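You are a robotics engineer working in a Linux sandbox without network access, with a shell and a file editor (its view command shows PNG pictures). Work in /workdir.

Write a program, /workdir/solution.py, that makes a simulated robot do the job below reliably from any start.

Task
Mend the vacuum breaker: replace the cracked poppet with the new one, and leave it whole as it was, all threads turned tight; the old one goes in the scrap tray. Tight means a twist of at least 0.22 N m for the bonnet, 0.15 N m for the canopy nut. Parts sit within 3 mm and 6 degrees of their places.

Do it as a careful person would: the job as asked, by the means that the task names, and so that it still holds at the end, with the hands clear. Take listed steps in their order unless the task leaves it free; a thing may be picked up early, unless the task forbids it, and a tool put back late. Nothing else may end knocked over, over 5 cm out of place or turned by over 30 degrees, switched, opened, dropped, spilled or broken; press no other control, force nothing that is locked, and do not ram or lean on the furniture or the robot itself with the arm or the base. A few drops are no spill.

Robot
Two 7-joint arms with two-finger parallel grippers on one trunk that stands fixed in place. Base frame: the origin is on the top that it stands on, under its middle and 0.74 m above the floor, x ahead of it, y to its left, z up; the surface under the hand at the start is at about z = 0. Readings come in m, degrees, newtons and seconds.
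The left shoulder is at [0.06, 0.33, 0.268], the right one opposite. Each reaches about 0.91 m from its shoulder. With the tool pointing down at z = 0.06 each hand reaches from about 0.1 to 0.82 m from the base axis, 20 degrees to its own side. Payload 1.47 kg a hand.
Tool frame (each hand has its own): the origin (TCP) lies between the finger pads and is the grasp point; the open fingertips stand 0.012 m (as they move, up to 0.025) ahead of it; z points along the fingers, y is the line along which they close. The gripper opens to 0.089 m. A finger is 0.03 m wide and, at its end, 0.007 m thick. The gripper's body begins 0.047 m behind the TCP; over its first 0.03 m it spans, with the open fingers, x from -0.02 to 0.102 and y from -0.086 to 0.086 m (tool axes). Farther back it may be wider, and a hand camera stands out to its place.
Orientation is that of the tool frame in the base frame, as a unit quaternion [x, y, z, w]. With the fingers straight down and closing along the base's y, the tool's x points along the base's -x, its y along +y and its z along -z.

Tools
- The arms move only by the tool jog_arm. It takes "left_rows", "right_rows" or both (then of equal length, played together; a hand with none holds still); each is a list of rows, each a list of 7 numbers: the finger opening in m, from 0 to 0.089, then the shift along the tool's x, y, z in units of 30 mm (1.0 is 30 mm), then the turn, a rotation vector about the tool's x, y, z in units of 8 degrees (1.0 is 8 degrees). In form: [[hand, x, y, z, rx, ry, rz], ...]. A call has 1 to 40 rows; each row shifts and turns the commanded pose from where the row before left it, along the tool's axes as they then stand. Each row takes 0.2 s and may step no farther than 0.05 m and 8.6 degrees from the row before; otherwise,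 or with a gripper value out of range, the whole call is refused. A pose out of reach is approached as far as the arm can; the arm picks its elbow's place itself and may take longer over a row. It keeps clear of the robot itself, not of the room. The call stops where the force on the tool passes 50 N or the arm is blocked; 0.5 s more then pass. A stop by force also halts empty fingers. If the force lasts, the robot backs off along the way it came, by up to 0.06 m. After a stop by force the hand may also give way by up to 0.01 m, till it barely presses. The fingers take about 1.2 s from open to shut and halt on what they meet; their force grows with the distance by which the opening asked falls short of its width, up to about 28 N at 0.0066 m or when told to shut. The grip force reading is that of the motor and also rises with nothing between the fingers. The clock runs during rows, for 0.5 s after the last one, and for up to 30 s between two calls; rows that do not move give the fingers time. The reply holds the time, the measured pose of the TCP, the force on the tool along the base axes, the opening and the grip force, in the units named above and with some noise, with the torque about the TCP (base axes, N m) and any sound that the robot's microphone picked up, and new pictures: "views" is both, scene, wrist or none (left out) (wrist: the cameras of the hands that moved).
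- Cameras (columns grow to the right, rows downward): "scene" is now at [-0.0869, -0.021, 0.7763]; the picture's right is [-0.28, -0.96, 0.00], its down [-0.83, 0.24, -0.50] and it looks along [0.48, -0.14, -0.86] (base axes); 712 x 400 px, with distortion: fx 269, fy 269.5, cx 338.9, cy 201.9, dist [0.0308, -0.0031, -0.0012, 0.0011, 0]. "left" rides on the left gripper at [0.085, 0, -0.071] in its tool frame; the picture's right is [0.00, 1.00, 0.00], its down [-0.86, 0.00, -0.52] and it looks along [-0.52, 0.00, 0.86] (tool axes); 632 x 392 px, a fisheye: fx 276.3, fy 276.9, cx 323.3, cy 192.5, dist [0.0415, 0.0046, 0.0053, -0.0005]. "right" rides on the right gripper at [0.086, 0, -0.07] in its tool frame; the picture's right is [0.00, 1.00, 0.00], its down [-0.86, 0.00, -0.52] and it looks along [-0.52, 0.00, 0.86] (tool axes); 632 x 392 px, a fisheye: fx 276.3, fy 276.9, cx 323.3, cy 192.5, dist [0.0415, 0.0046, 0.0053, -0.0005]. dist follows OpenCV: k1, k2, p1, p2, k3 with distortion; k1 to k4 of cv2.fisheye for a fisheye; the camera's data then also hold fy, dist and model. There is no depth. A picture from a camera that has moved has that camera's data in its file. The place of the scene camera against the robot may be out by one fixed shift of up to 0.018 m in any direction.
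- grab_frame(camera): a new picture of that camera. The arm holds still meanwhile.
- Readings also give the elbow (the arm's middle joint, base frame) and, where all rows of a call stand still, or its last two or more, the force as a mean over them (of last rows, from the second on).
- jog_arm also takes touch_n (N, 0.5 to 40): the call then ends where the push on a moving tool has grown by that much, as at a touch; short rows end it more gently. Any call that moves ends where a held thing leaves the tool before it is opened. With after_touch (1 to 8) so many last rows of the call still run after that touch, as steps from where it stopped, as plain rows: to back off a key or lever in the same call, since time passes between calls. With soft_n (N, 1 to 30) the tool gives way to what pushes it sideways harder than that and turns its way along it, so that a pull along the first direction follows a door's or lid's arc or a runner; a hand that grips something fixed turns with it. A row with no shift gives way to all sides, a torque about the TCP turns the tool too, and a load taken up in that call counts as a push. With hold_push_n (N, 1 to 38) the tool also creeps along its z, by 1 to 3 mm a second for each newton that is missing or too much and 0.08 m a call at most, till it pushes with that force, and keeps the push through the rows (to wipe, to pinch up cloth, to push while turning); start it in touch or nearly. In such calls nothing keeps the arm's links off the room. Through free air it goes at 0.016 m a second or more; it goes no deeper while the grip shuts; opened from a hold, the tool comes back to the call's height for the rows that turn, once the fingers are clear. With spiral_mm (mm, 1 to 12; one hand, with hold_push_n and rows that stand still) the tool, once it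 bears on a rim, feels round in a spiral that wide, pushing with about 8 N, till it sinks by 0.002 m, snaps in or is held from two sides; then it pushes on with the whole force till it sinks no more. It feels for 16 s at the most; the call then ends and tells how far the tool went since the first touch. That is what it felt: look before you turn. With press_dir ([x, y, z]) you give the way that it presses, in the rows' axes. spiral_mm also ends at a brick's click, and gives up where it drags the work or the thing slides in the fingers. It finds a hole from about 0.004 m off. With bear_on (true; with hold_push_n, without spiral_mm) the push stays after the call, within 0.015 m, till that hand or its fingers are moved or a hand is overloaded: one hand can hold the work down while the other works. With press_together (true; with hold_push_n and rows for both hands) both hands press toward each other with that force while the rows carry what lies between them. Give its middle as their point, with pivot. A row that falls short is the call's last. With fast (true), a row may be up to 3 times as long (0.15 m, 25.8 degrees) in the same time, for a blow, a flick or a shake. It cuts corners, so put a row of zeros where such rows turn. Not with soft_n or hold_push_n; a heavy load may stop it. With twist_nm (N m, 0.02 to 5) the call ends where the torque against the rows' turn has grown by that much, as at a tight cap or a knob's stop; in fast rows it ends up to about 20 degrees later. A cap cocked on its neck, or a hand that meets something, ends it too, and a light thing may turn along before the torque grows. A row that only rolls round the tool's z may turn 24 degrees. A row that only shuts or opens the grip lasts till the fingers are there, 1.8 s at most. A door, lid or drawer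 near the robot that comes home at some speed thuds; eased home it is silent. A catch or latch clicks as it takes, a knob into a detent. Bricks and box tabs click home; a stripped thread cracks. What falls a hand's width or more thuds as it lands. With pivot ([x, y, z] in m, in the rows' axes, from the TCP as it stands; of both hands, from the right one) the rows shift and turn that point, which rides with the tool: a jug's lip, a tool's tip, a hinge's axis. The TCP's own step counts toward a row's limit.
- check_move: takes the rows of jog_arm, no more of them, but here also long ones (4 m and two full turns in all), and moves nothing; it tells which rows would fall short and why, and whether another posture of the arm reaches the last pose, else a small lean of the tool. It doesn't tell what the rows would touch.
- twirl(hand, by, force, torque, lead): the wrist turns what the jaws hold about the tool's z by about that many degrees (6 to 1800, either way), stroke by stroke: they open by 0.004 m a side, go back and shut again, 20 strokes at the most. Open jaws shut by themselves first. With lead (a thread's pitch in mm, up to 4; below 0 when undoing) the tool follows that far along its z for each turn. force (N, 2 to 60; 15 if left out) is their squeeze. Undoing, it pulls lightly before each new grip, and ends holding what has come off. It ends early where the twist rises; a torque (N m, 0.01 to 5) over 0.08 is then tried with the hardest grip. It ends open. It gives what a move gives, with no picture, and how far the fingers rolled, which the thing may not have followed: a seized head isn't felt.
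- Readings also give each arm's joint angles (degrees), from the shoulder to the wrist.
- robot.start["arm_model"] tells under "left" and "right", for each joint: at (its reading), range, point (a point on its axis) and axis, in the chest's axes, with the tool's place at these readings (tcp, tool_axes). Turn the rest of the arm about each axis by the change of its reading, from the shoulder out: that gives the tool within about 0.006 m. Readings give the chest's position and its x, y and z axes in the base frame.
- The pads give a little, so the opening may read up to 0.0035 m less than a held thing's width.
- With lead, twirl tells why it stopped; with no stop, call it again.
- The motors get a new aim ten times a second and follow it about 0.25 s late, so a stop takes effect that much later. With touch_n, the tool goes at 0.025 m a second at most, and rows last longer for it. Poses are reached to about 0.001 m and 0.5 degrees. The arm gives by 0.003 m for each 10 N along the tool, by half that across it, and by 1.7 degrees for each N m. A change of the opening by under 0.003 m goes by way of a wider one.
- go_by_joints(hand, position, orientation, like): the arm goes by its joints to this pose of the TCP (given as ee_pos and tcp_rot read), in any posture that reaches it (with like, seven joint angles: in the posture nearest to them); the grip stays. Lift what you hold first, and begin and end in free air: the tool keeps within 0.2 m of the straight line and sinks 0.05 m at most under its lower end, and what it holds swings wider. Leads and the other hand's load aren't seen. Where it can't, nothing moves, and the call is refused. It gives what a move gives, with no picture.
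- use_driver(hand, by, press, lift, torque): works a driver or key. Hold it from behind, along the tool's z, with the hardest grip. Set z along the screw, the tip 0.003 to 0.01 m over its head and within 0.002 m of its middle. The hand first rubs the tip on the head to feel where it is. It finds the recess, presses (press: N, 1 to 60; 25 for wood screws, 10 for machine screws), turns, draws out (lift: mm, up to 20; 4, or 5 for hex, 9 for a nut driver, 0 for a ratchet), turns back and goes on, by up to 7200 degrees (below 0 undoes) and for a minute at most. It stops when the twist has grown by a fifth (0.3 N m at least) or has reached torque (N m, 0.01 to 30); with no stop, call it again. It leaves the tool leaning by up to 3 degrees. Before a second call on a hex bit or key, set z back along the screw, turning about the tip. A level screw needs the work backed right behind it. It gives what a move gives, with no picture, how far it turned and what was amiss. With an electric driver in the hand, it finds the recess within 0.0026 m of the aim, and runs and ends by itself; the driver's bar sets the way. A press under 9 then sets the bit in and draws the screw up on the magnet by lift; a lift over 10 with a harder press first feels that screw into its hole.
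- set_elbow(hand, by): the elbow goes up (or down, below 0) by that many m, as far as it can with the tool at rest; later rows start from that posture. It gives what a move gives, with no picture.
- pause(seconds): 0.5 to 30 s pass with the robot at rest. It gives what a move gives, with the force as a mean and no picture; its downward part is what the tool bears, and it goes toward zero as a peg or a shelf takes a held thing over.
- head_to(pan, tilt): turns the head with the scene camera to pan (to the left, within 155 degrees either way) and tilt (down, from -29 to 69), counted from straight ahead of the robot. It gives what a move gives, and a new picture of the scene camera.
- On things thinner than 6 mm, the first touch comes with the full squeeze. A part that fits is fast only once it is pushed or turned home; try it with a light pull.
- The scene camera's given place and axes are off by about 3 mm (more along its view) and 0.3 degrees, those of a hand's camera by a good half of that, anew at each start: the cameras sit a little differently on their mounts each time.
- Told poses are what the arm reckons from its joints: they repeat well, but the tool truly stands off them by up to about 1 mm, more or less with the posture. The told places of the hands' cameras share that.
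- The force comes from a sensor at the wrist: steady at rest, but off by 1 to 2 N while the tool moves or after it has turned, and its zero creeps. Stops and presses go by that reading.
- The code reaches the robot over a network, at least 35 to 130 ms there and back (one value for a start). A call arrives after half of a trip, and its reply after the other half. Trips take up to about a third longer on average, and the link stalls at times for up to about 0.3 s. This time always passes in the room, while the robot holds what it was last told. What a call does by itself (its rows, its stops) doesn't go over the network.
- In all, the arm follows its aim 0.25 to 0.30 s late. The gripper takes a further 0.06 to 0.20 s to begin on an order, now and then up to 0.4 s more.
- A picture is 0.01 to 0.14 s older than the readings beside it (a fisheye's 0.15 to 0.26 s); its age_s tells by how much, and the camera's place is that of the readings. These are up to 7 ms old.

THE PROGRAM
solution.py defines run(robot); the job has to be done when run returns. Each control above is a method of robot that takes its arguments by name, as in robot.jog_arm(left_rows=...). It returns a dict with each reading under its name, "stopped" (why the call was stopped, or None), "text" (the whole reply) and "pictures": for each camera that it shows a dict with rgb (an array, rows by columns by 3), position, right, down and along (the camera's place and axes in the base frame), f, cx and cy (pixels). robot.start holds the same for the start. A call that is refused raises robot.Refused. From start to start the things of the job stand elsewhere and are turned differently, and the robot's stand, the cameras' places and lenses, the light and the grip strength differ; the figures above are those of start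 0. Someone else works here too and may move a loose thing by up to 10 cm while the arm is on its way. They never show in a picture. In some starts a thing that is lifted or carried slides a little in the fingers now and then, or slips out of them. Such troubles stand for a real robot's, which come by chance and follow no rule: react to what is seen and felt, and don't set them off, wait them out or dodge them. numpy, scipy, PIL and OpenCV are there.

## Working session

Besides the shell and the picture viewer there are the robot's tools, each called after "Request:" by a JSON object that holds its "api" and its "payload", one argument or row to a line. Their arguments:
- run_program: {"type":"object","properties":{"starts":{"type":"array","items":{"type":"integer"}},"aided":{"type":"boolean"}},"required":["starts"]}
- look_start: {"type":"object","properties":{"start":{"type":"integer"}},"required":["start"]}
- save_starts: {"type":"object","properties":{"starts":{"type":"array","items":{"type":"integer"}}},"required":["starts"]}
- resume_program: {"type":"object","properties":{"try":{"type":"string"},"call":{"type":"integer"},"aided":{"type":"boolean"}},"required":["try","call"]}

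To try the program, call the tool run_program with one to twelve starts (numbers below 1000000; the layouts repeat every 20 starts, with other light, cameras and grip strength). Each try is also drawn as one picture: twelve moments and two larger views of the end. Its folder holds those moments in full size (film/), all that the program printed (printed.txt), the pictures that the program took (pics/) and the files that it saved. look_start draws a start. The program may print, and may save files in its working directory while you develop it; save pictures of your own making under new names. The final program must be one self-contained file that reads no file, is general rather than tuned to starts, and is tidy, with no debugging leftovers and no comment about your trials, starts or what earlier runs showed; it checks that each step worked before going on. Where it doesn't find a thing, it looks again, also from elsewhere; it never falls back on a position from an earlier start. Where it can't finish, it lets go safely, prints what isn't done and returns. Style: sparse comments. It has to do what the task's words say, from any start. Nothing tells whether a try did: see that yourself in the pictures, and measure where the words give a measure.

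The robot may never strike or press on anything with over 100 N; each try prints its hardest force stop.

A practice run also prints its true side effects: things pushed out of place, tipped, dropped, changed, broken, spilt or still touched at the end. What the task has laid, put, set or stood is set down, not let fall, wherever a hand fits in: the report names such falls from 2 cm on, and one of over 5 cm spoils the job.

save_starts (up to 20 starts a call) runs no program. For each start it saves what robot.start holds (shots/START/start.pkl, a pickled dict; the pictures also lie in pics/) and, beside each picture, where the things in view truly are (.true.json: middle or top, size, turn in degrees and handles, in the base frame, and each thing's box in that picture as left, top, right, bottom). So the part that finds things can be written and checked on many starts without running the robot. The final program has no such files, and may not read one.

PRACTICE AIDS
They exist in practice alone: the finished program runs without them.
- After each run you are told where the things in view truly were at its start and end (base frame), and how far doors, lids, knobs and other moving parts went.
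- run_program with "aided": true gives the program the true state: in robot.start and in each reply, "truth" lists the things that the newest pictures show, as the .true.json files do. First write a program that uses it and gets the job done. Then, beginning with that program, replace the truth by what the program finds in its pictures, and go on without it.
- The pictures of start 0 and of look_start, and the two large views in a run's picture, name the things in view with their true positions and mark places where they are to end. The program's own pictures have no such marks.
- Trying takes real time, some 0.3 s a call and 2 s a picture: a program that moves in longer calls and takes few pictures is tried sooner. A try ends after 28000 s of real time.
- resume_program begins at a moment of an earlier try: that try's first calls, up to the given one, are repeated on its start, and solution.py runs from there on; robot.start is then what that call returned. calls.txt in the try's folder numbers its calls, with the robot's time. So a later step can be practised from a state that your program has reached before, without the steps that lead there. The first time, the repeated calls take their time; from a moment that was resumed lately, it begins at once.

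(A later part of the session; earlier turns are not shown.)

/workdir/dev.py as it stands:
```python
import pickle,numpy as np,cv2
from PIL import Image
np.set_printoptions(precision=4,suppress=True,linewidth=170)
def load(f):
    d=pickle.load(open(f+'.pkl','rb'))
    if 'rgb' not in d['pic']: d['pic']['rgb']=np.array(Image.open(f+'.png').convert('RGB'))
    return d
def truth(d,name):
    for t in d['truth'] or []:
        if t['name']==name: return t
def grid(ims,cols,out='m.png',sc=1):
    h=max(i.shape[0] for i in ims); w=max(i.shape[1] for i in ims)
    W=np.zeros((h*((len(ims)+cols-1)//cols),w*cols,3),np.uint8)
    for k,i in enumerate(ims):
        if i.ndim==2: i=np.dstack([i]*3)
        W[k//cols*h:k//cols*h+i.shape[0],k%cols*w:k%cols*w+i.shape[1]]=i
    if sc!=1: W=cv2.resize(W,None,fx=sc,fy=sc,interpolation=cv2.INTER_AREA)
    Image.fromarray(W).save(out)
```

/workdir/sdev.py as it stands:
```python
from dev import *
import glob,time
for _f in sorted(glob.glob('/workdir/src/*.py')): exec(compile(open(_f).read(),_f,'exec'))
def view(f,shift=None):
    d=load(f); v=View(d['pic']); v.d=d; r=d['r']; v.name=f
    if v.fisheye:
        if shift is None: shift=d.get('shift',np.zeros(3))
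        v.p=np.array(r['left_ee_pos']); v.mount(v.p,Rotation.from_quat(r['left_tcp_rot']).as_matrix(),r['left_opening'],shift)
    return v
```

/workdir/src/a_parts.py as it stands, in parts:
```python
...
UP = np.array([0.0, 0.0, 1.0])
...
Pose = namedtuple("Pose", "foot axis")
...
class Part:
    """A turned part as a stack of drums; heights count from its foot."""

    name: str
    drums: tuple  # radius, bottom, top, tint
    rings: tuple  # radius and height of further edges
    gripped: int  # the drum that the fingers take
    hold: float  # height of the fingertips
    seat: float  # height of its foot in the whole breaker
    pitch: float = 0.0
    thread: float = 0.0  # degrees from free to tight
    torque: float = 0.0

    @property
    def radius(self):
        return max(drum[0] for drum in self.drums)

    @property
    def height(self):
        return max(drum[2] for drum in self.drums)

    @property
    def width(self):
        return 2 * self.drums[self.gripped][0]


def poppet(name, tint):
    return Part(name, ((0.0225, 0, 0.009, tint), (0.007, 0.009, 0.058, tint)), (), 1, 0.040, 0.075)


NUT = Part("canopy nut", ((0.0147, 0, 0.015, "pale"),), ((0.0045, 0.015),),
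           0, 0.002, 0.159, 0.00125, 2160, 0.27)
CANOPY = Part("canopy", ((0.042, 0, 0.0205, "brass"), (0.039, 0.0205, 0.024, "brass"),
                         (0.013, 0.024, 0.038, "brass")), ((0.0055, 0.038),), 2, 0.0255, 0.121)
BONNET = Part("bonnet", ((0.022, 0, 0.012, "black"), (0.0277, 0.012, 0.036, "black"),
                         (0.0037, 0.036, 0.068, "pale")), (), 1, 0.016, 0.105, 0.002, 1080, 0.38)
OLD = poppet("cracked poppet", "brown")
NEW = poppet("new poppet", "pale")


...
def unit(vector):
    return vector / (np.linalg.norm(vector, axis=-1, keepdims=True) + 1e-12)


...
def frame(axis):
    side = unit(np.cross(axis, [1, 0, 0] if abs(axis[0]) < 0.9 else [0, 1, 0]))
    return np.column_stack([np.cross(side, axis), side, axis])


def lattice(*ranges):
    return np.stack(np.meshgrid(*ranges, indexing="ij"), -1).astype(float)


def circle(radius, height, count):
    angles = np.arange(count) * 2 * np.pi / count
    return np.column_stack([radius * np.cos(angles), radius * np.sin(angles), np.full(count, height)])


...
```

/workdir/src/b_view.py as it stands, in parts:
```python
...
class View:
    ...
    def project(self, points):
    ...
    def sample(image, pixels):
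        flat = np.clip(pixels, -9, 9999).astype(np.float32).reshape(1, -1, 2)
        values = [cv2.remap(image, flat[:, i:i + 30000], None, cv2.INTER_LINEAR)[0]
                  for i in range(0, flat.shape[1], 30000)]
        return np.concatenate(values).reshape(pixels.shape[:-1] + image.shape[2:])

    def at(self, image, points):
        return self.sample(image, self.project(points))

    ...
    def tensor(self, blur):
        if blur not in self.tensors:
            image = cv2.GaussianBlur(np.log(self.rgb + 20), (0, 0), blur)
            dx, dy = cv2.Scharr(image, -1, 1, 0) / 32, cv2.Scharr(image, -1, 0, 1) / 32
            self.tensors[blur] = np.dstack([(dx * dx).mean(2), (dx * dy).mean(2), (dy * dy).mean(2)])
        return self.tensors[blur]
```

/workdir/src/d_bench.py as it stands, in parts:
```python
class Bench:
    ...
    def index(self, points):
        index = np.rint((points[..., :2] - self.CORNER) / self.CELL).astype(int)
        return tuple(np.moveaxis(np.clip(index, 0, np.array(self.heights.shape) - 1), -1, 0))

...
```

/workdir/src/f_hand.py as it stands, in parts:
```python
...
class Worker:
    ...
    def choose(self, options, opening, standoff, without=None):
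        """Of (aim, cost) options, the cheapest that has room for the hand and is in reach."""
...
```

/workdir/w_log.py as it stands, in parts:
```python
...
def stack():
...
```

```bash
cd /workdir/runs/012_start2; f(){ sed -e 's/stopped in row \([0-9]*\) (left hand): /r\1 /; s/; the commanded pose is now the measured one//; s/take_off.//; s/, /,/g' | cut -c1-190; }; grep -v "regrip\|settle\|survey" log.txt | grep -n "" | sed -n '1,400p' | awk '$3=="bon" && $4 ~ /^(insert|screw)/' | head -16 | cut -d: -f2- | f;  grep -v "regrip\|settle" log.txt | awk '$3=="nut" && $4 ~ /^(insert|screw)/' | head -18 | f; echo; grep "unscrew.turn\|follows_pull " log.txt | f | tail -22
```

```text
255 418.1 bon insert.travel [0.3704,-0.0741,0.1733] q7 2.9 F [0.2,0.3,-0.6] Tz -0.02 o 0.0555  bon:[0.37,-0.074,0.169],-90,0  
256 418.9 bon insert.inspect_held.look.rest [0.3701,-0.0738,0.173] q7 3.0 F [0.14,0.09,-0.82] Tz -0.01 o 0.0555   
260 424.6 bon insert.lower.move [0.3704,-0.0732,0.1494] q7 3.5 F [0.1,0.5,0.4] Tz 0.02 o 0.0555  new:[0.37,-0.074,0.104],50,1 bon:[0.37,-0.073,0.145],-90,0 STOP r9 the force on the tool chan
261 425.4 bon insert.lower.rest [0.3704,-0.0733,0.1494] q7 3.5 F [-0.07,1.8,0.78] Tz -0.01 o 0.0555  new:[0.37,-0.074,0.104],50,0  
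262 426.2 bon insert.look.rest [0.3704,-0.0733,0.1494] q7 3.5 F [-0.18,2.52,0.97] Tz 0.0 o 0.0555   
269 444.2 bon screw.turn [0.3694,-0.0735,0.1467] q7 -87.7 F [-0.6,-1.9,1.8] Tz 0.04 o 0.0555  new:[0.37,-0.074,0.104],49,0 bon:[0.37,-0.073,0.144],25,0 STOP r32 the torque grew by the amount
276 458.2 bon screw.turn [0.3702,-0.073,0.1464] q7 -101.5 F [-0.3,-0.3,1.4] Tz 0.06 o 0.0555  bon:[0.37,-0.073,0.142],126,0 STOP r17 the torque grew by the amount asked 
283 473.0 bon screw.turn [0.3702,-0.0731,0.1448] q7 -106.3 F [0.2,-0.2,0.9] Tz 0.05 o 0.0561  bon:[0.37,-0.073,0.141],-139,0 STOP r17 the torque grew by the amount asked 
290 490.3 bon screw.turn [0.3706,-0.073,0.1426] q7 -97.9 F [-0.9,1.0,0.6] Tz 0.03 o 0.0555  bon:[0.37,-0.073,0.14],-35,0 STOP r34 the torque grew by the amount asked 
297 501.9 bon screw.turn [0.3701,-0.0733,0.1433] q7 114.2 F [0.3,-0.1,0.4] Tz -0.22 o 0.0555  bon:[0.37,-0.073,0.139],-73,0 STOP r7 the torque grew by the amount asked 
304 510.1 bon screw.turn [0.3704,-0.0725,0.1425] q7 150.3 F [-0.1,0.2,-0.2] Tz -0.07 o 0.0552  bon:[0.37,-0.073,0.139],-74,0 STOP r2 the torque grew by the amount asked 
311 517.9 bon screw.turn [0.3704,-0.0726,0.1437] q7 151.7 F [0.4,0.1,0.7] Tz -0.19 o 0.0552  bon:[0.37,-0.073,0.139],-75,0 STOP r2 the torque grew by the amount asked 
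318 525.7 bon screw.turn [0.3703,-0.073,0.1431] q7 150.6 F [0.2,0.3,0.2] Tz -0.2 o 0.0552  bon:[0.37,-0.073,0.139],-76,0 STOP r2 the torque grew by the amount asked 
325 533.3 bon screw.turn [0.3703,-0.0738,0.143] q7 151.4 F [0.3,-0.1,0.6] Tz -0.21 o 0.0555  STOP r2 the torque grew by the amount asked 
332 541.1 bon screw.turn [0.3703,-0.0727,0.1429] q7 151.2 F [0.3,0.3,0.0] Tz -0.23 o 0.0555  bon:[0.37,-0.073,0.139],-77,0 STOP r2 the torque grew by the amount asked 
339 549.2 bon screw.turn [0.3701,-0.0729,0.143] q7 151.4 F [0.1,0.2,0.5] Tz -0.26 o 0.0555  STOP r2 the torque grew by the amount asked 
6797 7783.4 nut insert.travel [0.3702,-0.073,0.2163] q7 3.2 F [0.3,0.2,-1.2] Tz -0.1 o 0.0301  nut:[0.37,-0.073,0.197],-113,1  
6798 7784.2 nut insert.inspect_held.look.rest [0.3701,-0.073,0.2164] q7 3.1 F [0.59,0.19,-1.28] Tz -0.1 o 0.0301   
6802 7789.6 nut insert.lower.move [0.3697,-0.0726,0.1936] q7 4.0 F [0.4,-0.2,0.3] Tz 0.01 o 0.0301  nut:[0.37,-0.073,0.174],-113,0 STOP r9 the force on the tool changed by as much as was ask
6803 7790.4 nut insert.lower.rest [0.3697,-0.0726,0.1936] q7 4.0 F [0.21,-0.33,0.13] Tz 0.01 o 0.0301   
6804 7791.2 nut insert.look.rest [0.3697,-0.0726,0.1936] q7 4.0 F [0.14,-0.29,0.11] Tz 0.0 o 0.0301   
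6811 7807.2 nut screw.turn [0.3701,-0.0732,0.1923] q7 -113.7 F [-0.9,0.7,3.7] Tz 0.15 o 0.0301  nut:[0.37,-0.073,0.173],-23,0  
6818 7820.1 nut screw.turn [0.3699,-0.0731,0.1911] q7 -114.0 F [-0.3,-0.2,1.6] Tz 0.12 o 0.0301  nut:[0.37,-0.073,0.172],67,0  
6825 7832.7 nut screw.turn [0.3706,-0.0728,0.1898] q7 -113.8 F [2.5,0.3,1.4] Tz 0.1 o 0.0301  nut:[0.37,-0.073,0.171],157,0  
6832 7846.0 nut screw.turn [0.3696,-0.073,0.189] q7 -114.7 F [-0.8,-0.7,0.5] Tz 0.1 o 0.0301  nut:[0.37,-0.073,0.17],-113,0  
6839 7858.6 nut screw.turn [0.3702,-0.0731,0.1879] q7 -113.9 F [-0.7,0.1,1.4] Tz 0.1 o 0.0301  nut:[0.37,-0.073,0.17],-23,0  
6845 7870.0 nut screw.turn [0.3701,-0.0732,0.1876] q7 -114.1 F [-1.1,0.1,0.5] Tz 0.09 o 0.0301  nut:[0.37,-0.073,0.169],67,0  
6852 7883.1 nut screw.turn [0.3699,-0.0732,0.1865] q7 -114.3 F [-0.3,0.6,3.7] Tz 0.09 o 0.0301  nut:[0.37,-0.073,0.168],157,0  
6859 7901.1 nut screw.turn [0.37,-0.0732,0.1858] q7 -114.3 F [-0.2,-0.3,0.3] Tz 0.11 o 0.0301  nut:[0.37,-0.073,0.167],-113,0  
6866 7912.1 nut screw.turn [0.3702,-0.0731,0.1852] q7 136.3 F [0.7,0.4,0.1] Tz -0.13 o 0.0301  nut:[0.37,-0.073,0.167],-129,0 STOP r3 the torque grew by the amount asked 
6873 7919.6 nut screw.turn [0.3703,-0.0728,0.1858] q7 147.7 F [0.2,0.0,0.4] Tz -0.14 o 0.0288  nut:[0.37,-0.073,0.167],-131,0 STOP r2 the torque grew by the amount asked 
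6877 7923.8 nut screw.turn [0.3702,-0.0727,0.1858] q7 149.0 F [0.1,0.1,0.2] Tz -0.11 o 0.0288  STOP r2 the torque grew by the amount asked 
6881 7928.1 nut screw.turn [0.3702,-0.0727,0.1858] q7 149.9 F [0.3,0.3,0.0] Tz -0.1 o 0.0288  STOP r2 the torque grew by the amount asked 
6888 7935.6 nut screw.turn [0.3702,-0.0727,0.1857] q7 150.3 F [0.0,0.2,0.4] Tz -0.1 o 0.0288  nut:[0.37,-0.073,0.167],-130,0 STOP r2 the torque grew by the amount asked 

79 128.0 nut unscrew.turn [0.3703,-0.0734,0.1909] q7 144.0 F [0.3,-2.6,-2.6] Tz -0.11 o 0.0288  nut:[0.37,-0.073,0.172],-105,0  
81 130.6 nut unscrew.follows_pull [0.3703,-0.0734,0.1909] q7 144.0 F [2.35,-3.91,-8.57] Tz -0.12 o 0.0288   
82 131.7 nut unscrew.follows_pull [0.3703,-0.0734,0.1909] q7 144.0 F [0.5,-3.1,-2.4] Tz -0.11 o 0.0288   
89 144.2 nut unscrew.turn [0.3702,-0.0728,0.1919] q7 144.0 F [0.9,0.5,-1.1] Tz -0.15 o 0.0301  nut:[0.37,-0.073,0.173],180,0  
91 146.8 nut unscrew.follows_pull [0.3701,-0.0728,0.192] q7 144.0 F [3.12,-2.85,-8.26] Tz -0.12 o 0.0301   
92 147.8 nut unscrew.follows_pull [0.3702,-0.0728,0.192] q7 144.0 F [1.2,-0.4,-3.8] Tz -0.12 o 0.0301   
99 160.8 nut unscrew.turn [0.3701,-0.0723,0.1927] q7 143.7 F [1.7,-1.4,-3.0] Tz -0.1 o 0.0288  nut:[0.37,-0.073,0.174],105,0  
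101 163.4 nut unscrew.follows_pull [0.37,-0.0723,0.1927] q7 143.7 F [3.46,-3.7,-10.82] Tz -0.1 o 0.0288   
102 164.4 nut unscrew.follows_pull [0.3701,-0.0723,0.1927] q7 143.7 F [1.3,-0.5,-4.2] Tz -0.1 o 0.0288   
109 177.7 nut unscrew.turn [0.3699,-0.0727,0.1935] q7 144.1 F [1.7,2.9,-1.0] Tz -0.13 o 0.0301  nut:[0.37,-0.073,0.175],30,0  
111 180.3 nut unscrew.follows_pull [0.3699,-0.0728,0.1965] q7 143.9 F [1.86,2.22,-2.35] Tz -0.13 o 0.0301  nut:[0.37,-0.074,0.178],30,0  
152 255.3 bon unscrew.turn [0.3701,-0.0727,0.1438] q7 152.3 F [1.6,2.7,-0.9] Tz -0.17 o 0.0555  bon:[0.37,-0.073,0.141],-150,0  
154 258.0 bon unscrew.follows_pull [0.3701,-0.0727,0.1438] q7 152.3 F [4.21,-0.36,-8.2] Tz -0.09 o 0.0555   
155 259.0 bon unscrew.follows_pull [0.3701,-0.0727,0.1438] q7 152.3 F [1.6,3.6,-1.4] Tz -0.07 o 0.0555   
162 272.5 bon unscrew.turn [0.37,-0.073,0.1466] q7 151.9 F [0.0,1.0,-0.6] Tz -0.17 o 0.0555  bon:[0.37,-0.073,0.143],150,0  
164 275.1 bon unscrew.follows_pull [0.37,-0.073,0.1466] q7 151.9 F [2.62,-2.87,-8.76] Tz -0.09 o 0.0555   
165 276.1 bon unscrew.follows_pull [0.37,-0.0731,0.1466] q7 151.9 F [-0.4,0.9,-1.5] Tz -0.08 o 0.0555   
172 289.7 bon unscrew.turn [0.3702,-0.0732,0.1485] q7 152.2 F [0.4,-2.4,1.2] Tz -0.17 o 0.0555  bon:[0.37,-0.073,0.144],90,0  
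174 292.3 bon unscrew.follows_pull [0.3702,-0.0732,0.1485] q7 152.3 F [2.55,-5.79,-6.35] Tz -0.16 o 0.0555   
175 293.3 bon unscrew.follows_pull [0.3702,-0.0732,0.1485] q7 152.3 F [0.1,-2.2,1.1] Tz -0.15 o 0.0555   
182 306.9 bon unscrew.turn [0.3702,-0.0731,0.1493] q7 151.7 F [1.0,0.2,-1.7] Tz -0.11 o 0.0555  bon:[0.37,-0.073,0.146],30,1  
184 309.5 bon unscrew.follows_pull [0.3702,-0.073,0.1536] q7 151.8 F [1.12,0.16,-1.6] Tz -0.12 o 0.0555  bon:[0.37,-0.073,0.15],30,1  
```

```bash
cd /workdir/runs; f(){ sed -e 's/stopped in row \([0-9]*\) (left hand): /r\1 /; s/; the commanded pose is now the measured one//; s/take_off.//; s/, /,/g' | cut -c1-${1:-200}; }; for s in 2 4 7 16; do echo == $s; grep "held error" 012_start$s/log.txt | tr -d '\n' | sed 's/ *held error//g' ; echo; grep -v " screw" 012_start$s/log.txt | grep "\['\|STOP" | grep -v "changed by as much" | f 330 | head -5; grep -c " check" 012_start$s/log.txt; grep " check" 012_start$s/log.txt | head -3 | f 300; grep "seize.travel" 012_start$s/log.txt | f 170; done; grep -h "lower.move" 012_start16/log.txt | f 260 | head -3
```

```text
== 2
 [-0.3026  0.4432  0.4742] [-1.1295 -0.1887 -0.1059] [-0.8084 -0.642  -0.3018] [ 0.147  -0.3541  0.4009] [ 0.1203 -0.4301  0.5993] [ 0.0768 -0.7026  0.1986] [-0.6757  0.455   0.1989] [-0.2265  0.7567 -0.5011]
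0
218 361.3 new pick.seize.travel [0.2068,-0.2006,0.1026] q7 9.4 F [-0.2,0.0,-0.1] Tz 0.01 o 0.0335   
243 398.8 bon pick.seize.travel [0.336,0.0387,0.1086] q7 118.9 F [-0.4,0.4,-0.1] Tz 0.01 o 0.0753   
6763 7729.6 can pick.seize.travel [0.2947,-0.2457,0.0832] q7 156.6 F [0.0,0.1,0.2] Tz -0.01 o 0.0459   
6785 7766.5 nut pick.seize.travel [0.28,-0.1304,0.0609] q7 -74.6 F [-0.5,-0.4,0.9] Tz 0.11 o 0.0493   
== 4
 [ 0.3896 -0.639   0.1722] [-0.2 -0.8  0.5] [-0.3168  0.1271 -0.4   ] [0.2 0.  1. ] [-0.5869 -0.6413  0.4994] [-0.5157 -0.2309 -0.9022] [-0.361  -0.4848  0.0994] [ 0.4014 -1.1195 -0.3999]
4620 5269.8 can insert.rest [0.3696,-0.072,0.1714] q7 4.1 F [-0.28,0.72,-0.66] Tz -0.01 o 0.0255  can:[0.37,-0.073,0.14],120,0 STOP r3 it sank and bears again,or is held from two sides ['the left tool went since the first touch: [-0.0004,0.0012,-0.0301]']
0
217 357.2 new pick.seize.travel [0.4392,-0.0791,0.1036] q7 49.2 F [0.2,0.5,-0.3] Tz 0.0 o 0.0334   
242 391.8 bon pick.seize.travel [0.1537,-0.1358,0.1103] q7 6.9 F [0.0,-0.1,-0.2] Tz 0.0 o 0.0752   
4601 5237.0 can pick.seize.travel [0.2501,-0.1921,0.0823] q7 156.6 F [0.1,0.4,-0.4] Tz 0.0 o 0.0456   
4629 5282.1 nut pick.seize.travel [0.3692,0.0334,0.0606] q7 123.0 F [0.2,0.1,0.5] Tz 0.0 o 0.049   
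== 7
 [-0.2372 -0.4715  0.5645] [ 0.1  0.2 -0.4] [ 0.2134  0.0729 -0.3005] [ 0.1 -0.5 -0.1] [ 0.7047 -0.3001 -0.1016] [0.7895 0.2128 0.2991] [0.4024 0.3196 0.2956] [-0.1931 -0.6392 -0.2017]
0
221 354.7 new pick.seize.travel [0.2448,-0.2949,0.1021] q7 1.8 F [-0.2,0.2,-0.1] Tz -0.01 o 0.0337   
246 391.0 bon pick.seize.travel [0.3098,-0.24,0.1093] q7 -67.8 F [-0.7,-0.3,0.0] Tz 0.02 o 0.0752   
6955 7816.8 can pick.seize.travel [0.1401,-0.1459,0.082] q7 152.3 F [0.1,0.1,-0.3] Tz -0.01 o 0.046   
6980 7856.6 nut pick.seize.travel [0.4206,-0.0664,0.0602] q7 131.8 F [-0.2,0.3,0.4] Tz 0.01 o 0.0493   
== 16
 [ 0.2036  1.0924 -0.1316] [ 0.1344 -0.1296  0.0007] [0.4599 0.003  0.299 ] [0.6 0.4 0. ] [0.6434 0.4734 0.7988] [0.1302 0.0501 0.    ] [0.2746 0.897  0.1997] [ 0.8701 -0.1158 -0.4017]
7362 8281.3 nut insert.rest [0.3691,-0.0728,0.1935] q7 4.0 F [-1.18,1.13,2.12] Tz -0.01 o 0.0291  nut:[0.37,-0.073,0.174],-102,0 STOP r3 it sank and bears again,or is held from two sides ['the left tool went since the first touch: [-0.0011,0.0002,-0.0054]']
0
217 360.3 new pick.seize.travel [0.1282,-0.2052,0.1027] q7 2.8 F [-0.4,0.2,0.5] Tz 0.0 o 0.0336   
242 395.9 bon pick.seize.travel [0.2015,-0.1455,0.1093] q7 2.2 F [-0.3,0.1,-0.5] Tz 0.01 o 0.0755   
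7318 8213.5 can pick.seize.travel [0.2691,-0.2252,0.0831] q7 156.4 F [0.1,0.5,-0.2] Tz -0.01 o 0.0454   
7343 8253.8 nut pick.seize.travel [0.2795,-0.1309,0.0601] q7 -89.0 F [-0.6,-0.3,-0.1] Tz 0.0 o 0.0486   
117 195.8 nut park.lower.move [0.2799,-0.1308,0.0268] q7 -105.8 F [0.2,0.0,0.3] Tz 0.0 o 0.0294  nut:[0.28,-0.131,0.008],138,0 STOP r12 the force on the tool changed by as much as was asked; the commanded pose now lies on the row's line,as far along as t 
137 228.2 can park.lower.move [0.2693,-0.2249,0.0503] q7 -2.1 F [-0.1,0.0,-1.8] Tz 0.0 o 0.0253  can:[0.27,-0.225,0.019],-111,0 STOP r13 the force on the tool changed by as much as was asked; the commanded pose now lies on the row's line,as far along as t 
188 319.7 bon park.lower.move [0.2,-0.145,0.0379] q7 14.6 F [0.1,0.0,0.3] Tz 0.0 o 0.0557  bon:[0.201,-0.145,0.034],-126,0 STOP r13 the force on the tool changed by as much as was asked; the commanded pose now lies on the row's line,as far along as t 
```

```bash
cd /workdir/runs; f(){ sed -e 's/stopped in row \([0-9]*\) (left hand): /r\1 /; s/; the commanded pose is now the measured one//; s/take_off.//; s/, /,/g; s/the force on the tool changed.*//' | cut -c1-${1:-200}; }; awk '$3=="old" || $3=="new" || $4 ~ /^scrap/ || $4 ~/^let_go/' 012_start4/log.txt | grep -v settle | head -48 | f 175; ls 012_start4/*.png | wc -l; ls -la --time-style=full-iso 012_start4/v*.png | awk '{print $7,$9}' | sed -n '1p;12p;30p'
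```

```text
193 320.2 old grip_on_breaker.set_grip.rest [0.1551,-0.135,0.109] q7 138.0 F [0.01,0.2,-0.05] Tz 0.0 o 0.0201   
194 324.4 old grip_on_breaker.travel [0.3701,-0.0728,0.1681] q7 2.4 F [0.5,0.4,0.1] Tz 0.0 o 0.0201   
198 328.2 old grip_on_breaker.look.rest [0.3698,-0.0731,0.1681] q7 2.9 F [0.03,0.4,0.21] Tz -0.01 o 0.0201   
199 330.5 old grip_on_breaker.move [0.3703,-0.0722,0.14] q7 3.5 F [0.0,-0.1,-0.1] Tz 0.02 o 0.0201   
200 331.9 old grip_on_breaker.set_grip.rest [0.3702,-0.0727,0.1401] q7 3.2 F [0.08,-0.31,-0.2] Tz 0.0 o 0.0141   
201 332.7 old look.rest [0.3702,-0.0727,0.14] q7 3.2 F [0.07,-0.41,-0.22] Tz 0.01 o 0.0141   
202 336.1 old move [0.3704,-0.0725,0.1998] q7 2.1 F [0.1,-0.2,-0.2] Tz -0.01 o 0.0141  old:[0.37,-0.072,0.164],-90,0  
203 336.8 old inspect_held.look.rest [0.37,-0.0727,0.2001] q7 2.1 F [0.29,0.09,-0.46] Tz -0.01 o 0.0141  old:[0.37,-0.073,0.165],-90,0  
205 339.5 bon scrap.travel [0.2162,-0.0411,0.1674] q7 11.5 F [0.3,0.1,-0.6] Tz 0.0 o 0.0141  old:[0.216,-0.041,0.132],-90,0  
206 340.2 bon scrap.sight_tray.look.rest [0.2165,-0.0413,0.1675] q7 11.5 F [0.36,0.08,-0.51] Tz 0.0 o 0.0141   
208 342.1 bon scrap.travel [0.2162,-0.0417,0.115] q7 13.7 F [0.2,0.0,-0.2] Tz 0.0 o 0.0141  old:[0.216,-0.042,0.079],-90,0  
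209 342.9 bon scrap.sight_tray.look.rest [0.2162,-0.0418,0.1148] q7 13.7 F [0.06,-0.26,-0.23] Tz -0.01 o 0.0141  old:[0.216,-0.042,0.079],-90,0  
210 348.6 bon scrap.lower.move [0.2162,-0.0418,0.0686] q7 17.0 F [0.3,0.4,0.2] Tz 0.0 o 0.0141  old:[0.216,-0.042,0.033],-90,0 STOP r25 
211 349.4 bon scrap.lower.rest [0.2162,-0.0418,0.0686] q7 17.0 F [0.35,0.38,0.14] Tz 0.0 o 0.0141   
212 350.6 old scrap.let_go.set_grip.rest [0.2161,-0.0416,0.0684] q7 17.6 F [0.1,0.27,-0.21] Tz 0.0 o 0.0255   
213 351.8 old scrap.let_go.move [0.2159,-0.0418,0.1066] q7 14.1 F [0.1,0.3,-0.4] Tz 0.0 o 0.0255   
214 352.5 old scrap.sight.look.rest [0.216,-0.0418,0.1064] q7 14.2 F [0.23,0.22,-0.14] Tz 0.0 o 0.0255   
215 353.6 new pick.seize.set_grip.rest [0.2159,-0.0418,0.1064] q7 14.2 F [0.19,0.21,-0.19] Tz 0.0 o 0.0334   
217 357.2 new pick.seize.travel [0.4392,-0.0791,0.1036] q7 49.2 F [0.2,0.5,-0.3] Tz 0.0 o 0.0334   
218 358.0 new pick.seize.sight.look.rest [0.4381,-0.0791,0.1036] q7 49.2 F [0.1,0.25,-0.39] Tz 0.01 o 0.0334   
222 363.3 new pick.seize.move [0.4382,-0.078,0.0645] q7 50.3 F [-0.2,0.1,-0.1] Tz 0.0 o 0.0334   
223 364.0 new pick.seize.sight.look.rest [0.4383,-0.0779,0.065] q7 50.3 F [-0.31,0.13,-0.15] Tz 0.01 o 0.0334   
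227 368.5 new pick.seize.set_grip.rest [0.4381,-0.0786,0.0651] q7 50.3 F [-0.12,0.09,-0.03] Tz 0.0 o 0.0141  new:[0.438,-0.079,0.029],-21,1  
228 369.7 new pick.seize.move [0.438,-0.0782,0.0852] q7 49.9 F [0.0,0.1,-0.2] Tz 0.0 o 0.0141  new:[0.438,-0.078,0.049],-21,1  
229 372.5 new insert.travel [0.3697,-0.0734,0.1998] q7 3.1 F [0.3,0.0,0.4] Tz 0.0 o 0.0141  new:[0.37,-0.073,0.164],-71,1  
230 373.3 new insert.inspect_held.look.rest [0.3692,-0.0739,0.1996] q7 3.2 F [-0.29,0.32,0.16] Tz 0.0 o 0.0141  new:[0.369,-0.074,0.164],-71,1  
234 382.3 new insert.lower.move [0.3696,-0.0737,0.1399] q7 4.3 F [0.1,0.2,0.2] Tz 0.0 o 0.0141  new:[0.369,-0.074,0.104],-72,0 STOP r27 
235 383.1 new insert.lower.rest [0.3696,-0.0737,0.1399] q7 4.3 F [-0.03,0.17,0.18] Tz 0.0 o 0.0141   
236 383.9 new insert.look.rest [0.3696,-0.0737,0.1399] q7 4.3 F [-0.12,0.26,0.12] Tz 0.0 o 0.0141   
237 385.0 new let_go.set_grip.rest [0.3695,-0.0737,0.1399] q7 4.5 F [0.05,-0.06,-0.08] Tz 0.0 o 0.0186  new:[0.37,-0.074,0.104],-71,0  
238 386.2 new let_go.move [0.3693,-0.0734,0.1774] q7 3.4 F [0.0,-0.3,-0.2] Tz 0.01 o 0.0186   
239 387.0 new look.rest [0.3696,-0.0733,0.1779] q7 3.4 F [0.11,-0.04,-0.35] Tz 0.0 o 0.0186   
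4624 5273.8 can let_go.set_grip.rest [0.3699,-0.0725,0.1718] q7 4.2 F [-0.06,0.33,-0.35] Tz 0.0 o 0.0384  can:[0.37,-0.074,0.14],120,0  
4625 5275.0 can let_go.move [0.3701,-0.0728,0.2035] q7 3.3 F [0.2,0.0,0.0] Tz -0.01 o 0.0384   
53
23:06:02.347821491 012_start4/v002_x_survey.png
23:06:57.783823517 012_start4/v035_nut_unscrew-grip_on_breaker.png
23:12:18.583835242 012_start4/v203_old_take_off-inspect_held.png
```

```bash
cd /workdir && rm -rf runs/012*/film runs/012*/pics; ls runs/012_start4/*.png | xargs -n1 basename | sed 's/.png//' | tr '\n' ' '; cat >> sdev.py <<'E'
PARTS={'nut':NUT,'can':CANOPY,'bon':BONNET,'old':OLD,'new':NEW}
def tpose(v,part):
    t=truth(v.d,part.name)
    if t is None or t['tilt']>8: return None
    return Pose(np.array(t['centre'])-part.height/2*UP,UP)
def crop(v,pt,half,size,im=None,gamma=0.7):
    uv=v.project(pt); r=int(half/np.linalg.norm(pt-v.origin)*v.focal[0]); k=size/(2*r)
    M=np.array([[k,0,size/2-k*uv[0]],[0,k,size/2-k*uv[1]]])
    if im is None: im=(255*(v.rgb/255)**gamma).astype(np.uint8)
    return cv2.warpAffine(im,M,(size,size),flags=cv2.INTER_CUBIC),(lambda p: v.project(p)@M[:,:2].T+M[:,2])
E
cat > t4.py <<'E'
from sdev import *
ims=[]
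for k,part in PARTS.items():
    fs=[f[:-4] for s in (2,7,16,4) for f in sorted(glob.glob(f'runs/012_start{s}/v*_{k}_*.png')) if 'seize' in f or 'inspect' in f or 'scrap-sight' in f]
    row=[]
    for f in fs:
        v=view(f); p=tpose(v,part)
        if p is None: continue
        row.append(crop(v,p.foot+UP*part.height*.55,part.radius*1.1+0.012,150)[0])
    ims+=(row+[row[0]*0]*12)[:12]
grid(ims,12)
E
python t4.py
```

```text
film v002_x_survey v005_x_survey v008_x_survey v011_x_survey v014_x_survey v017_x_survey v020_x_survey v023_x_survey v026_x_survey v028_x_survey v030_x_survey v035_nut_unscrew-grip_on_breaker v038_nut_take_off-unscrew v10556_nut_screw v111_nut_take_off-inspect_held v114_nut_park-is_free v120_nut_park-sight v126_can_take_off-grip_on_breaker v129_can_take_off v131_can_take_off-inspect_held v134_can_park-is_free v140_can_park-sight v146_bon_unscrew-grip_on_breaker v149_bon_take_off-unscrew v183_bon_take_off-inspect_held v186_bon_park-is_free v192_bon_park-sight v198_old_take_off-grip_on_breaker v201_old_take_off v203_old_take_off-inspect_held v206_bon_scrap-sight_tray v209_bon_scrap-sight_tray v214_old_scrap-sight v218_new_seize-sight v223_new_seize-sight v230_new_insert-inspect_held v236_new_insert v239_new_ v243_bon_seize-sight v248_bon_seize-sight v255_bon_insert-inspect_held v259_bon_insert v4598_bon_screw v4602_can_seize-sight v4607_can_seize-sight v4614_can_insert-inspect_held v4623_can_insert v4626_can_ v4630_nut_seize-sight v4635_nut_seize-sight v4642_nut_insert-inspect_held v4647_nut_insert 
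```

View /workdir/m.png

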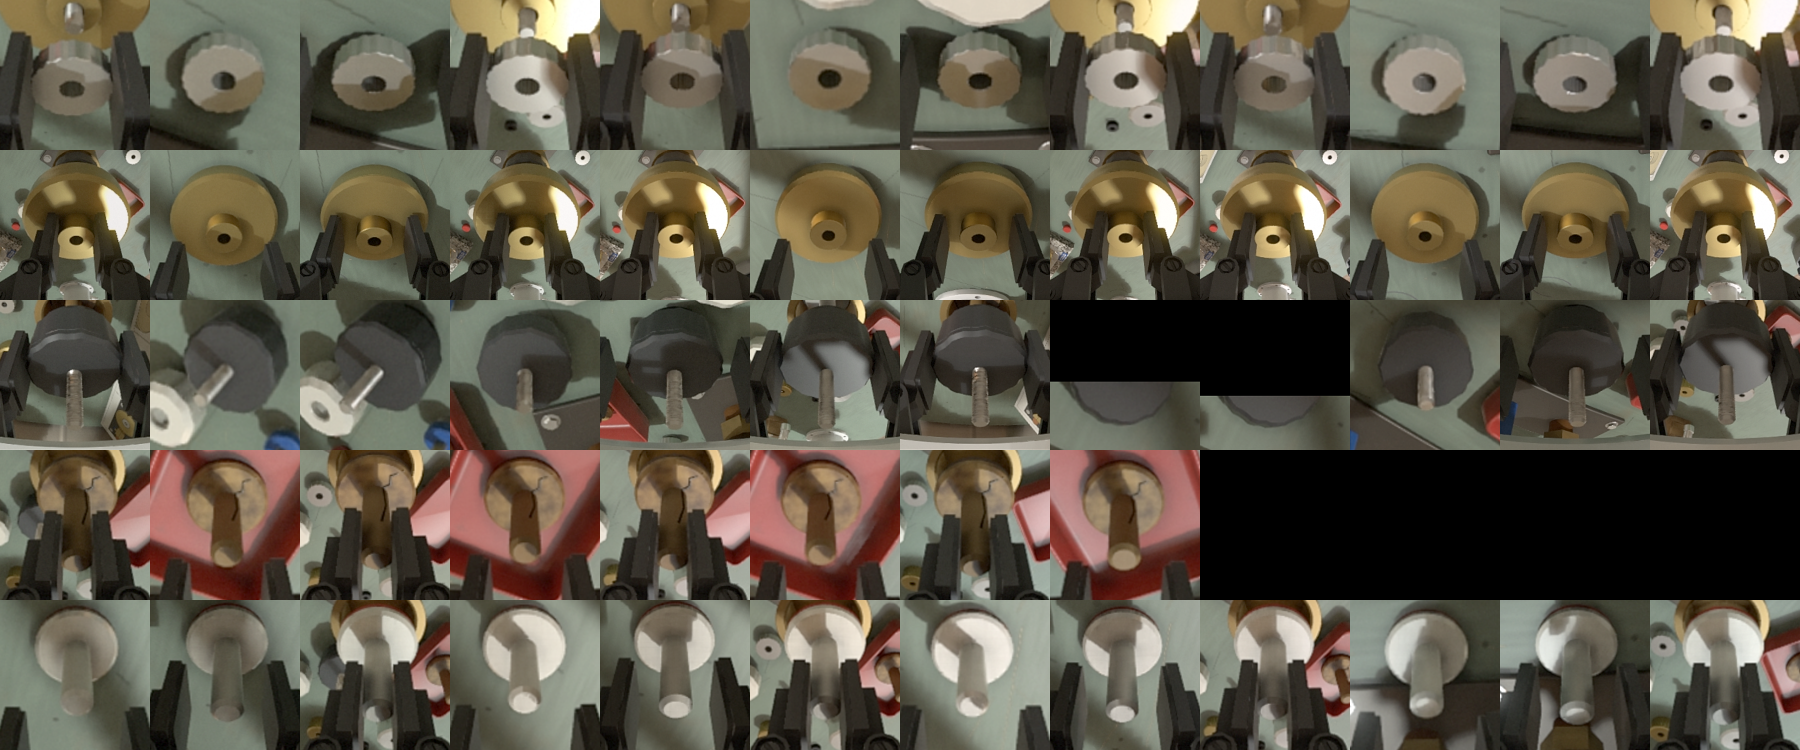

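```bash
cd /workdir && cat > src/c_fit.py <<'E'


def cast(part, eye, targets):
    """Rays from the eye through the targets, in the part's frame: depth, drum and flatness of what each hits."""
    rays = targets - eye
    a, b = np.sum(rays[:, :2] ** 2, 1) + 1e-12, rays[:, :2] @ eye[:2]
    depths, flats = [], []
    for radius, bottom, top, _ in part.drums:
        root = np.sqrt(np.maximum(b * b - a * (eye[:2] @ eye[:2] - radius ** 2), 0))
        near, far = np.sort(np.subtract([[bottom], [top]], eye[2]) / (rays[:, 2] + 1e-12), 0)
        enter, leave = np.maximum(near, (-b - root) / a), np.minimum(far, (-b + root) / a)
        depths.append(np.where(enter < leave, enter, np.inf))
        flats.append(enter == near)
    drum = np.argmin(depths, 0)
    return np.min(depths, 0), drum, np.choose(drum, flats)


def edge_strength(view, points, tangents, blur):
    pixels = view.project(points)
    u, v = unit(view.project(points + 1e-4 * tangents) - pixels).T
    xx, xy, yy = view.sample(view.tensor(blur), pixels).T
    across = xx * v * v - 2 * xy * u * v + yy * u * u
    strength = np.sqrt(np.maximum(2 * across - xx - yy, 0)) * np.hypot(blur, 0.8)
    return strength / (strength + 0.06)


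class Sketch:
    """What a part would look like in one view; it stays valid for poses nearby."""

    def __init__(self, part, pose, view):
        self.view = view
        self.axes = frame(pose.axis)
        eye = (view.origin - pose.foot) @ self.axes
        self.draw_edges(part, eye)
        self.draw_patches(part, eye)
        self.edge_weights *= view.at(view.clear, pose.foot + self.edges)

    def draw_edges(self, part, eye):
        points, tangents, weights = [], [], []
        for radius, height, weight in part.rings:
            ring = circle(radius, height, int(20 + 1200 * radius))
            points += [ring]
            tangents += [np.cross(UP, ring) / radius]
            weights += [weight] * len(ring)
        for radius, bottom, top, _ in part.drums:
            spread = np.arccos(min(radius / (np.hypot(*eye[:2]) + 1e-9), 1))
            for angle in np.arctan2(eye[1], eye[0]) + np.array([-spread, spread]):
                line = lattice([radius * np.cos(angle)], [radius * np.sin(angle)],
                               np.arange(bottom + 0.002, top, 0.004)).reshape(-1, 3)
                points += [line]
                tangents += [np.tile(UP, (len(line), 1))]
                weights += [min(spread, 1)] * len(line)
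        points = np.vstack(points)
        seen = cast(part, eye, points)[0] > 0.997
        self.edges, self.tangents = points[seen] @ self.axes.T, np.vstack(tangents)[seen] @ self.axes.T
        self.edge_weights = np.array(weights, float)[seen]

    def draw_patches(self, part, eye):
        middle = part.height / 2 * UP
        steps = np.linspace(-1.3, 1.3, 26) * np.hypot(part.radius, part.height / 2)
        points = middle + lattice(steps, steps, [0]).reshape(-1, 3) @ frame(unit(eye - middle)).T
        depth, drum, flat = cast(part, eye, points)
        inside = np.isfinite(depth)
        border = ndimage.binary_dilation(inside.reshape(26, 26), iterations=3).ravel() & ~inside
        hits = eye + (points - eye)[inside] * depth[inside, None]
        normals = np.where(flat[inside, None], np.sign(eye - hits) * UP, unit(hits * (1 - UP)))
        self.inside, self.border = hits @ self.axes.T, points[border] @ self.axes.T
        self.weights = 0.2 + np.maximum(normals @ self.axes[2], 0)  # upright sides mirror the mat
        self.tints = np.array([drum[3] for drum in part.drums])[drum[inside]]
        self.main_tint = part.drums[0][3]
E
python - <<'E'
s=open('/workdir/src/a_parts.py').read()
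a=s.index('def poppet('); b=s.index('OLD = poppet')
s=s[:a]+'''def poppet(name, tint):
    return Part(name, ((0.0225, 0, 0.009, tint), (0.007, 0.009, 0.058, tint)),
                ((0.0225, 0, 1), (0.0225, 0.009, 1), (0.007, 0.058, 1)), 1, 0.040, 0.075)


NUT = Part("canopy nut", ((0.0147, 0, 0.015, "pale"),), ((0.0147, 0, 0.5), (0.0147, 0.015, 1), (0.0042, 0.015, 1.5)),
           0, 0.002, 0.159, 0.00125, 2160, 0.27)
CANOPY = Part("canopy", ((0.042, 0, 0.0205, "brass"), (0.013, 0.0205, 0.038, "brass")),
              ((0.042, 0, 1), (0.042, 0.0205, 1), (0.013, 0.038, 0.5), (0.0047, 0.038, 1.5)), 1, 0.0255, 0.121)
BONNET = Part("bonnet", ((0.022, 0, 0.012, "black"), (0.0277, 0.012, 0.036, "black"),
                         (0.0037, 0.036, 0.068, "pale")), ((0.0277, 0.012, 1), (0.0277, 0.036, 1), (0.0037, 0.036, 1), (0.0037, 0.068, 0.5)),
              1, 0.016, 0.105, 0.002, 1080, 0.38)
'''+s[b:]
s=s.replace("rings: tuple  # radius and height of further edges","rings: tuple  # round edges: radius, height, weight")
open('/workdir/src/a_parts.py','w').write(s)
E
cat > t5.py <<'E'
from sdev import *
import collections
D=collections.defaultdict(list)
fs=[f[:-4] for s in (2,7,16,4) for f in sorted(glob.glob(f'runs/012_start{s}/v*.png'))]
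fs=[f for f in fs if 'sight' in f or 'free' in f]+[f[:-4] for f in glob.glob('runs/011_start*/hover*.png')+glob.glob('runs/011_start*/cal[1235].png')]
for f in fs:
    v=view(f)
    for k,part in PARTS.items():
        p=tpose(v,part)
        if p is None: continue
        if p.foot[2]>0.01 and not('cal' in f and k=='nut'): continue
        if np.linalg.norm(p.foot-v.origin)>0.27: continue
        sk=Sketch(part,p,v); P=p.foot+sk.inside; c=v.at(v.clear,P)>0.9
        if c.mean()<0.8: continue
        col=np.stack([v.at(m.astype(np.float32),P) for m in v.colour],1)
        for t in set(sk.tints):
            for nm,m in (('flat',sk.weights>0.7),('side',sk.weights<0.7)): D[k,t,nm].append(col[c&m&(sk.tints==t)])
for k in sorted(D):
    a=np.vstack(D[k]); print(*k,len(D[k]),*[np.percentile(a[:,i],[2,10,50,90,98]).round(2) for i in range(3)])
E
python t5.py
```

```text
bon black flat 22 [-0.14 -0.13 -0.11 -0.07 -0.01] [-0.03 -0.02  0.05  0.28  0.34] [-1.88 -1.65 -0.99 -0.53 -0.26]
bon black side 22 [-0.12 -0.1  -0.04 -0.    0.01] [-0.    0.02  0.18  0.28  0.34] [-2.24 -2.08 -1.64 -1.16 -0.69]
bon pale flat 22 [-0.12 -0.12 -0.11 -0.04 -0.02] [0.02 0.04 0.17 0.26 0.28] [-0.62 -0.4  -0.15  0.16  0.29]
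bon pale side 22 [-0.14 -0.12 -0.11 -0.1  -0.09] [0.04 0.07 0.24 0.29 0.34] [-1.03 -0.78 -0.51 -0.03  0.27]
can brass flat 25 [-0.04 -0.01  0.01  0.03  0.06] [0.37 0.66 0.93 1.12 1.35] [-1.32 -0.95 -0.64  0.02  0.55]
can brass side 25 [-0.    0.01  0.08  0.17  0.19] [0.17 0.49 0.96 1.59 1.77] [-1.7  -1.5  -1.04 -0.47 -0.21]
new pale flat 41 [-0.12 -0.11 -0.1  -0.07 -0.02] [0.01 0.04 0.08 0.31 0.35] [-0.75 -0.5   0.23  0.51  0.57]
new pale side 41 [-0.14 -0.1  -0.08 -0.06 -0.03] [0.05 0.1  0.2  0.28 0.46] [-1.24 -0.78 -0.32  0.08  0.33]
nut pale flat 75 [-0.14 -0.12 -0.11 -0.07 -0.01] [-0.04  0.02  0.14  0.37  0.58] [-0.98 -0.42  0.    0.64  0.76]
nut pale side 75 [-0.12 -0.11 -0.04  0.02  0.12] [-0.    0.04  0.27  0.93  1.47] [-1.36 -1.07 -0.5  -0.01  0.39]
old brown flat 13 [-0.54 -0.24 -0.12 -0.07 -0.05] [0.39 0.51 0.71 1.12 1.26] [-1.69 -1.34 -0.4  -0.17 -0.06]
old brown side 13 [-0.72 -0.55 -0.16 -0.09 -0.06] [0.56 0.74 1.13 1.44 1.64] [-2.66 -1.97 -1.35 -0.61 -0.29]
```

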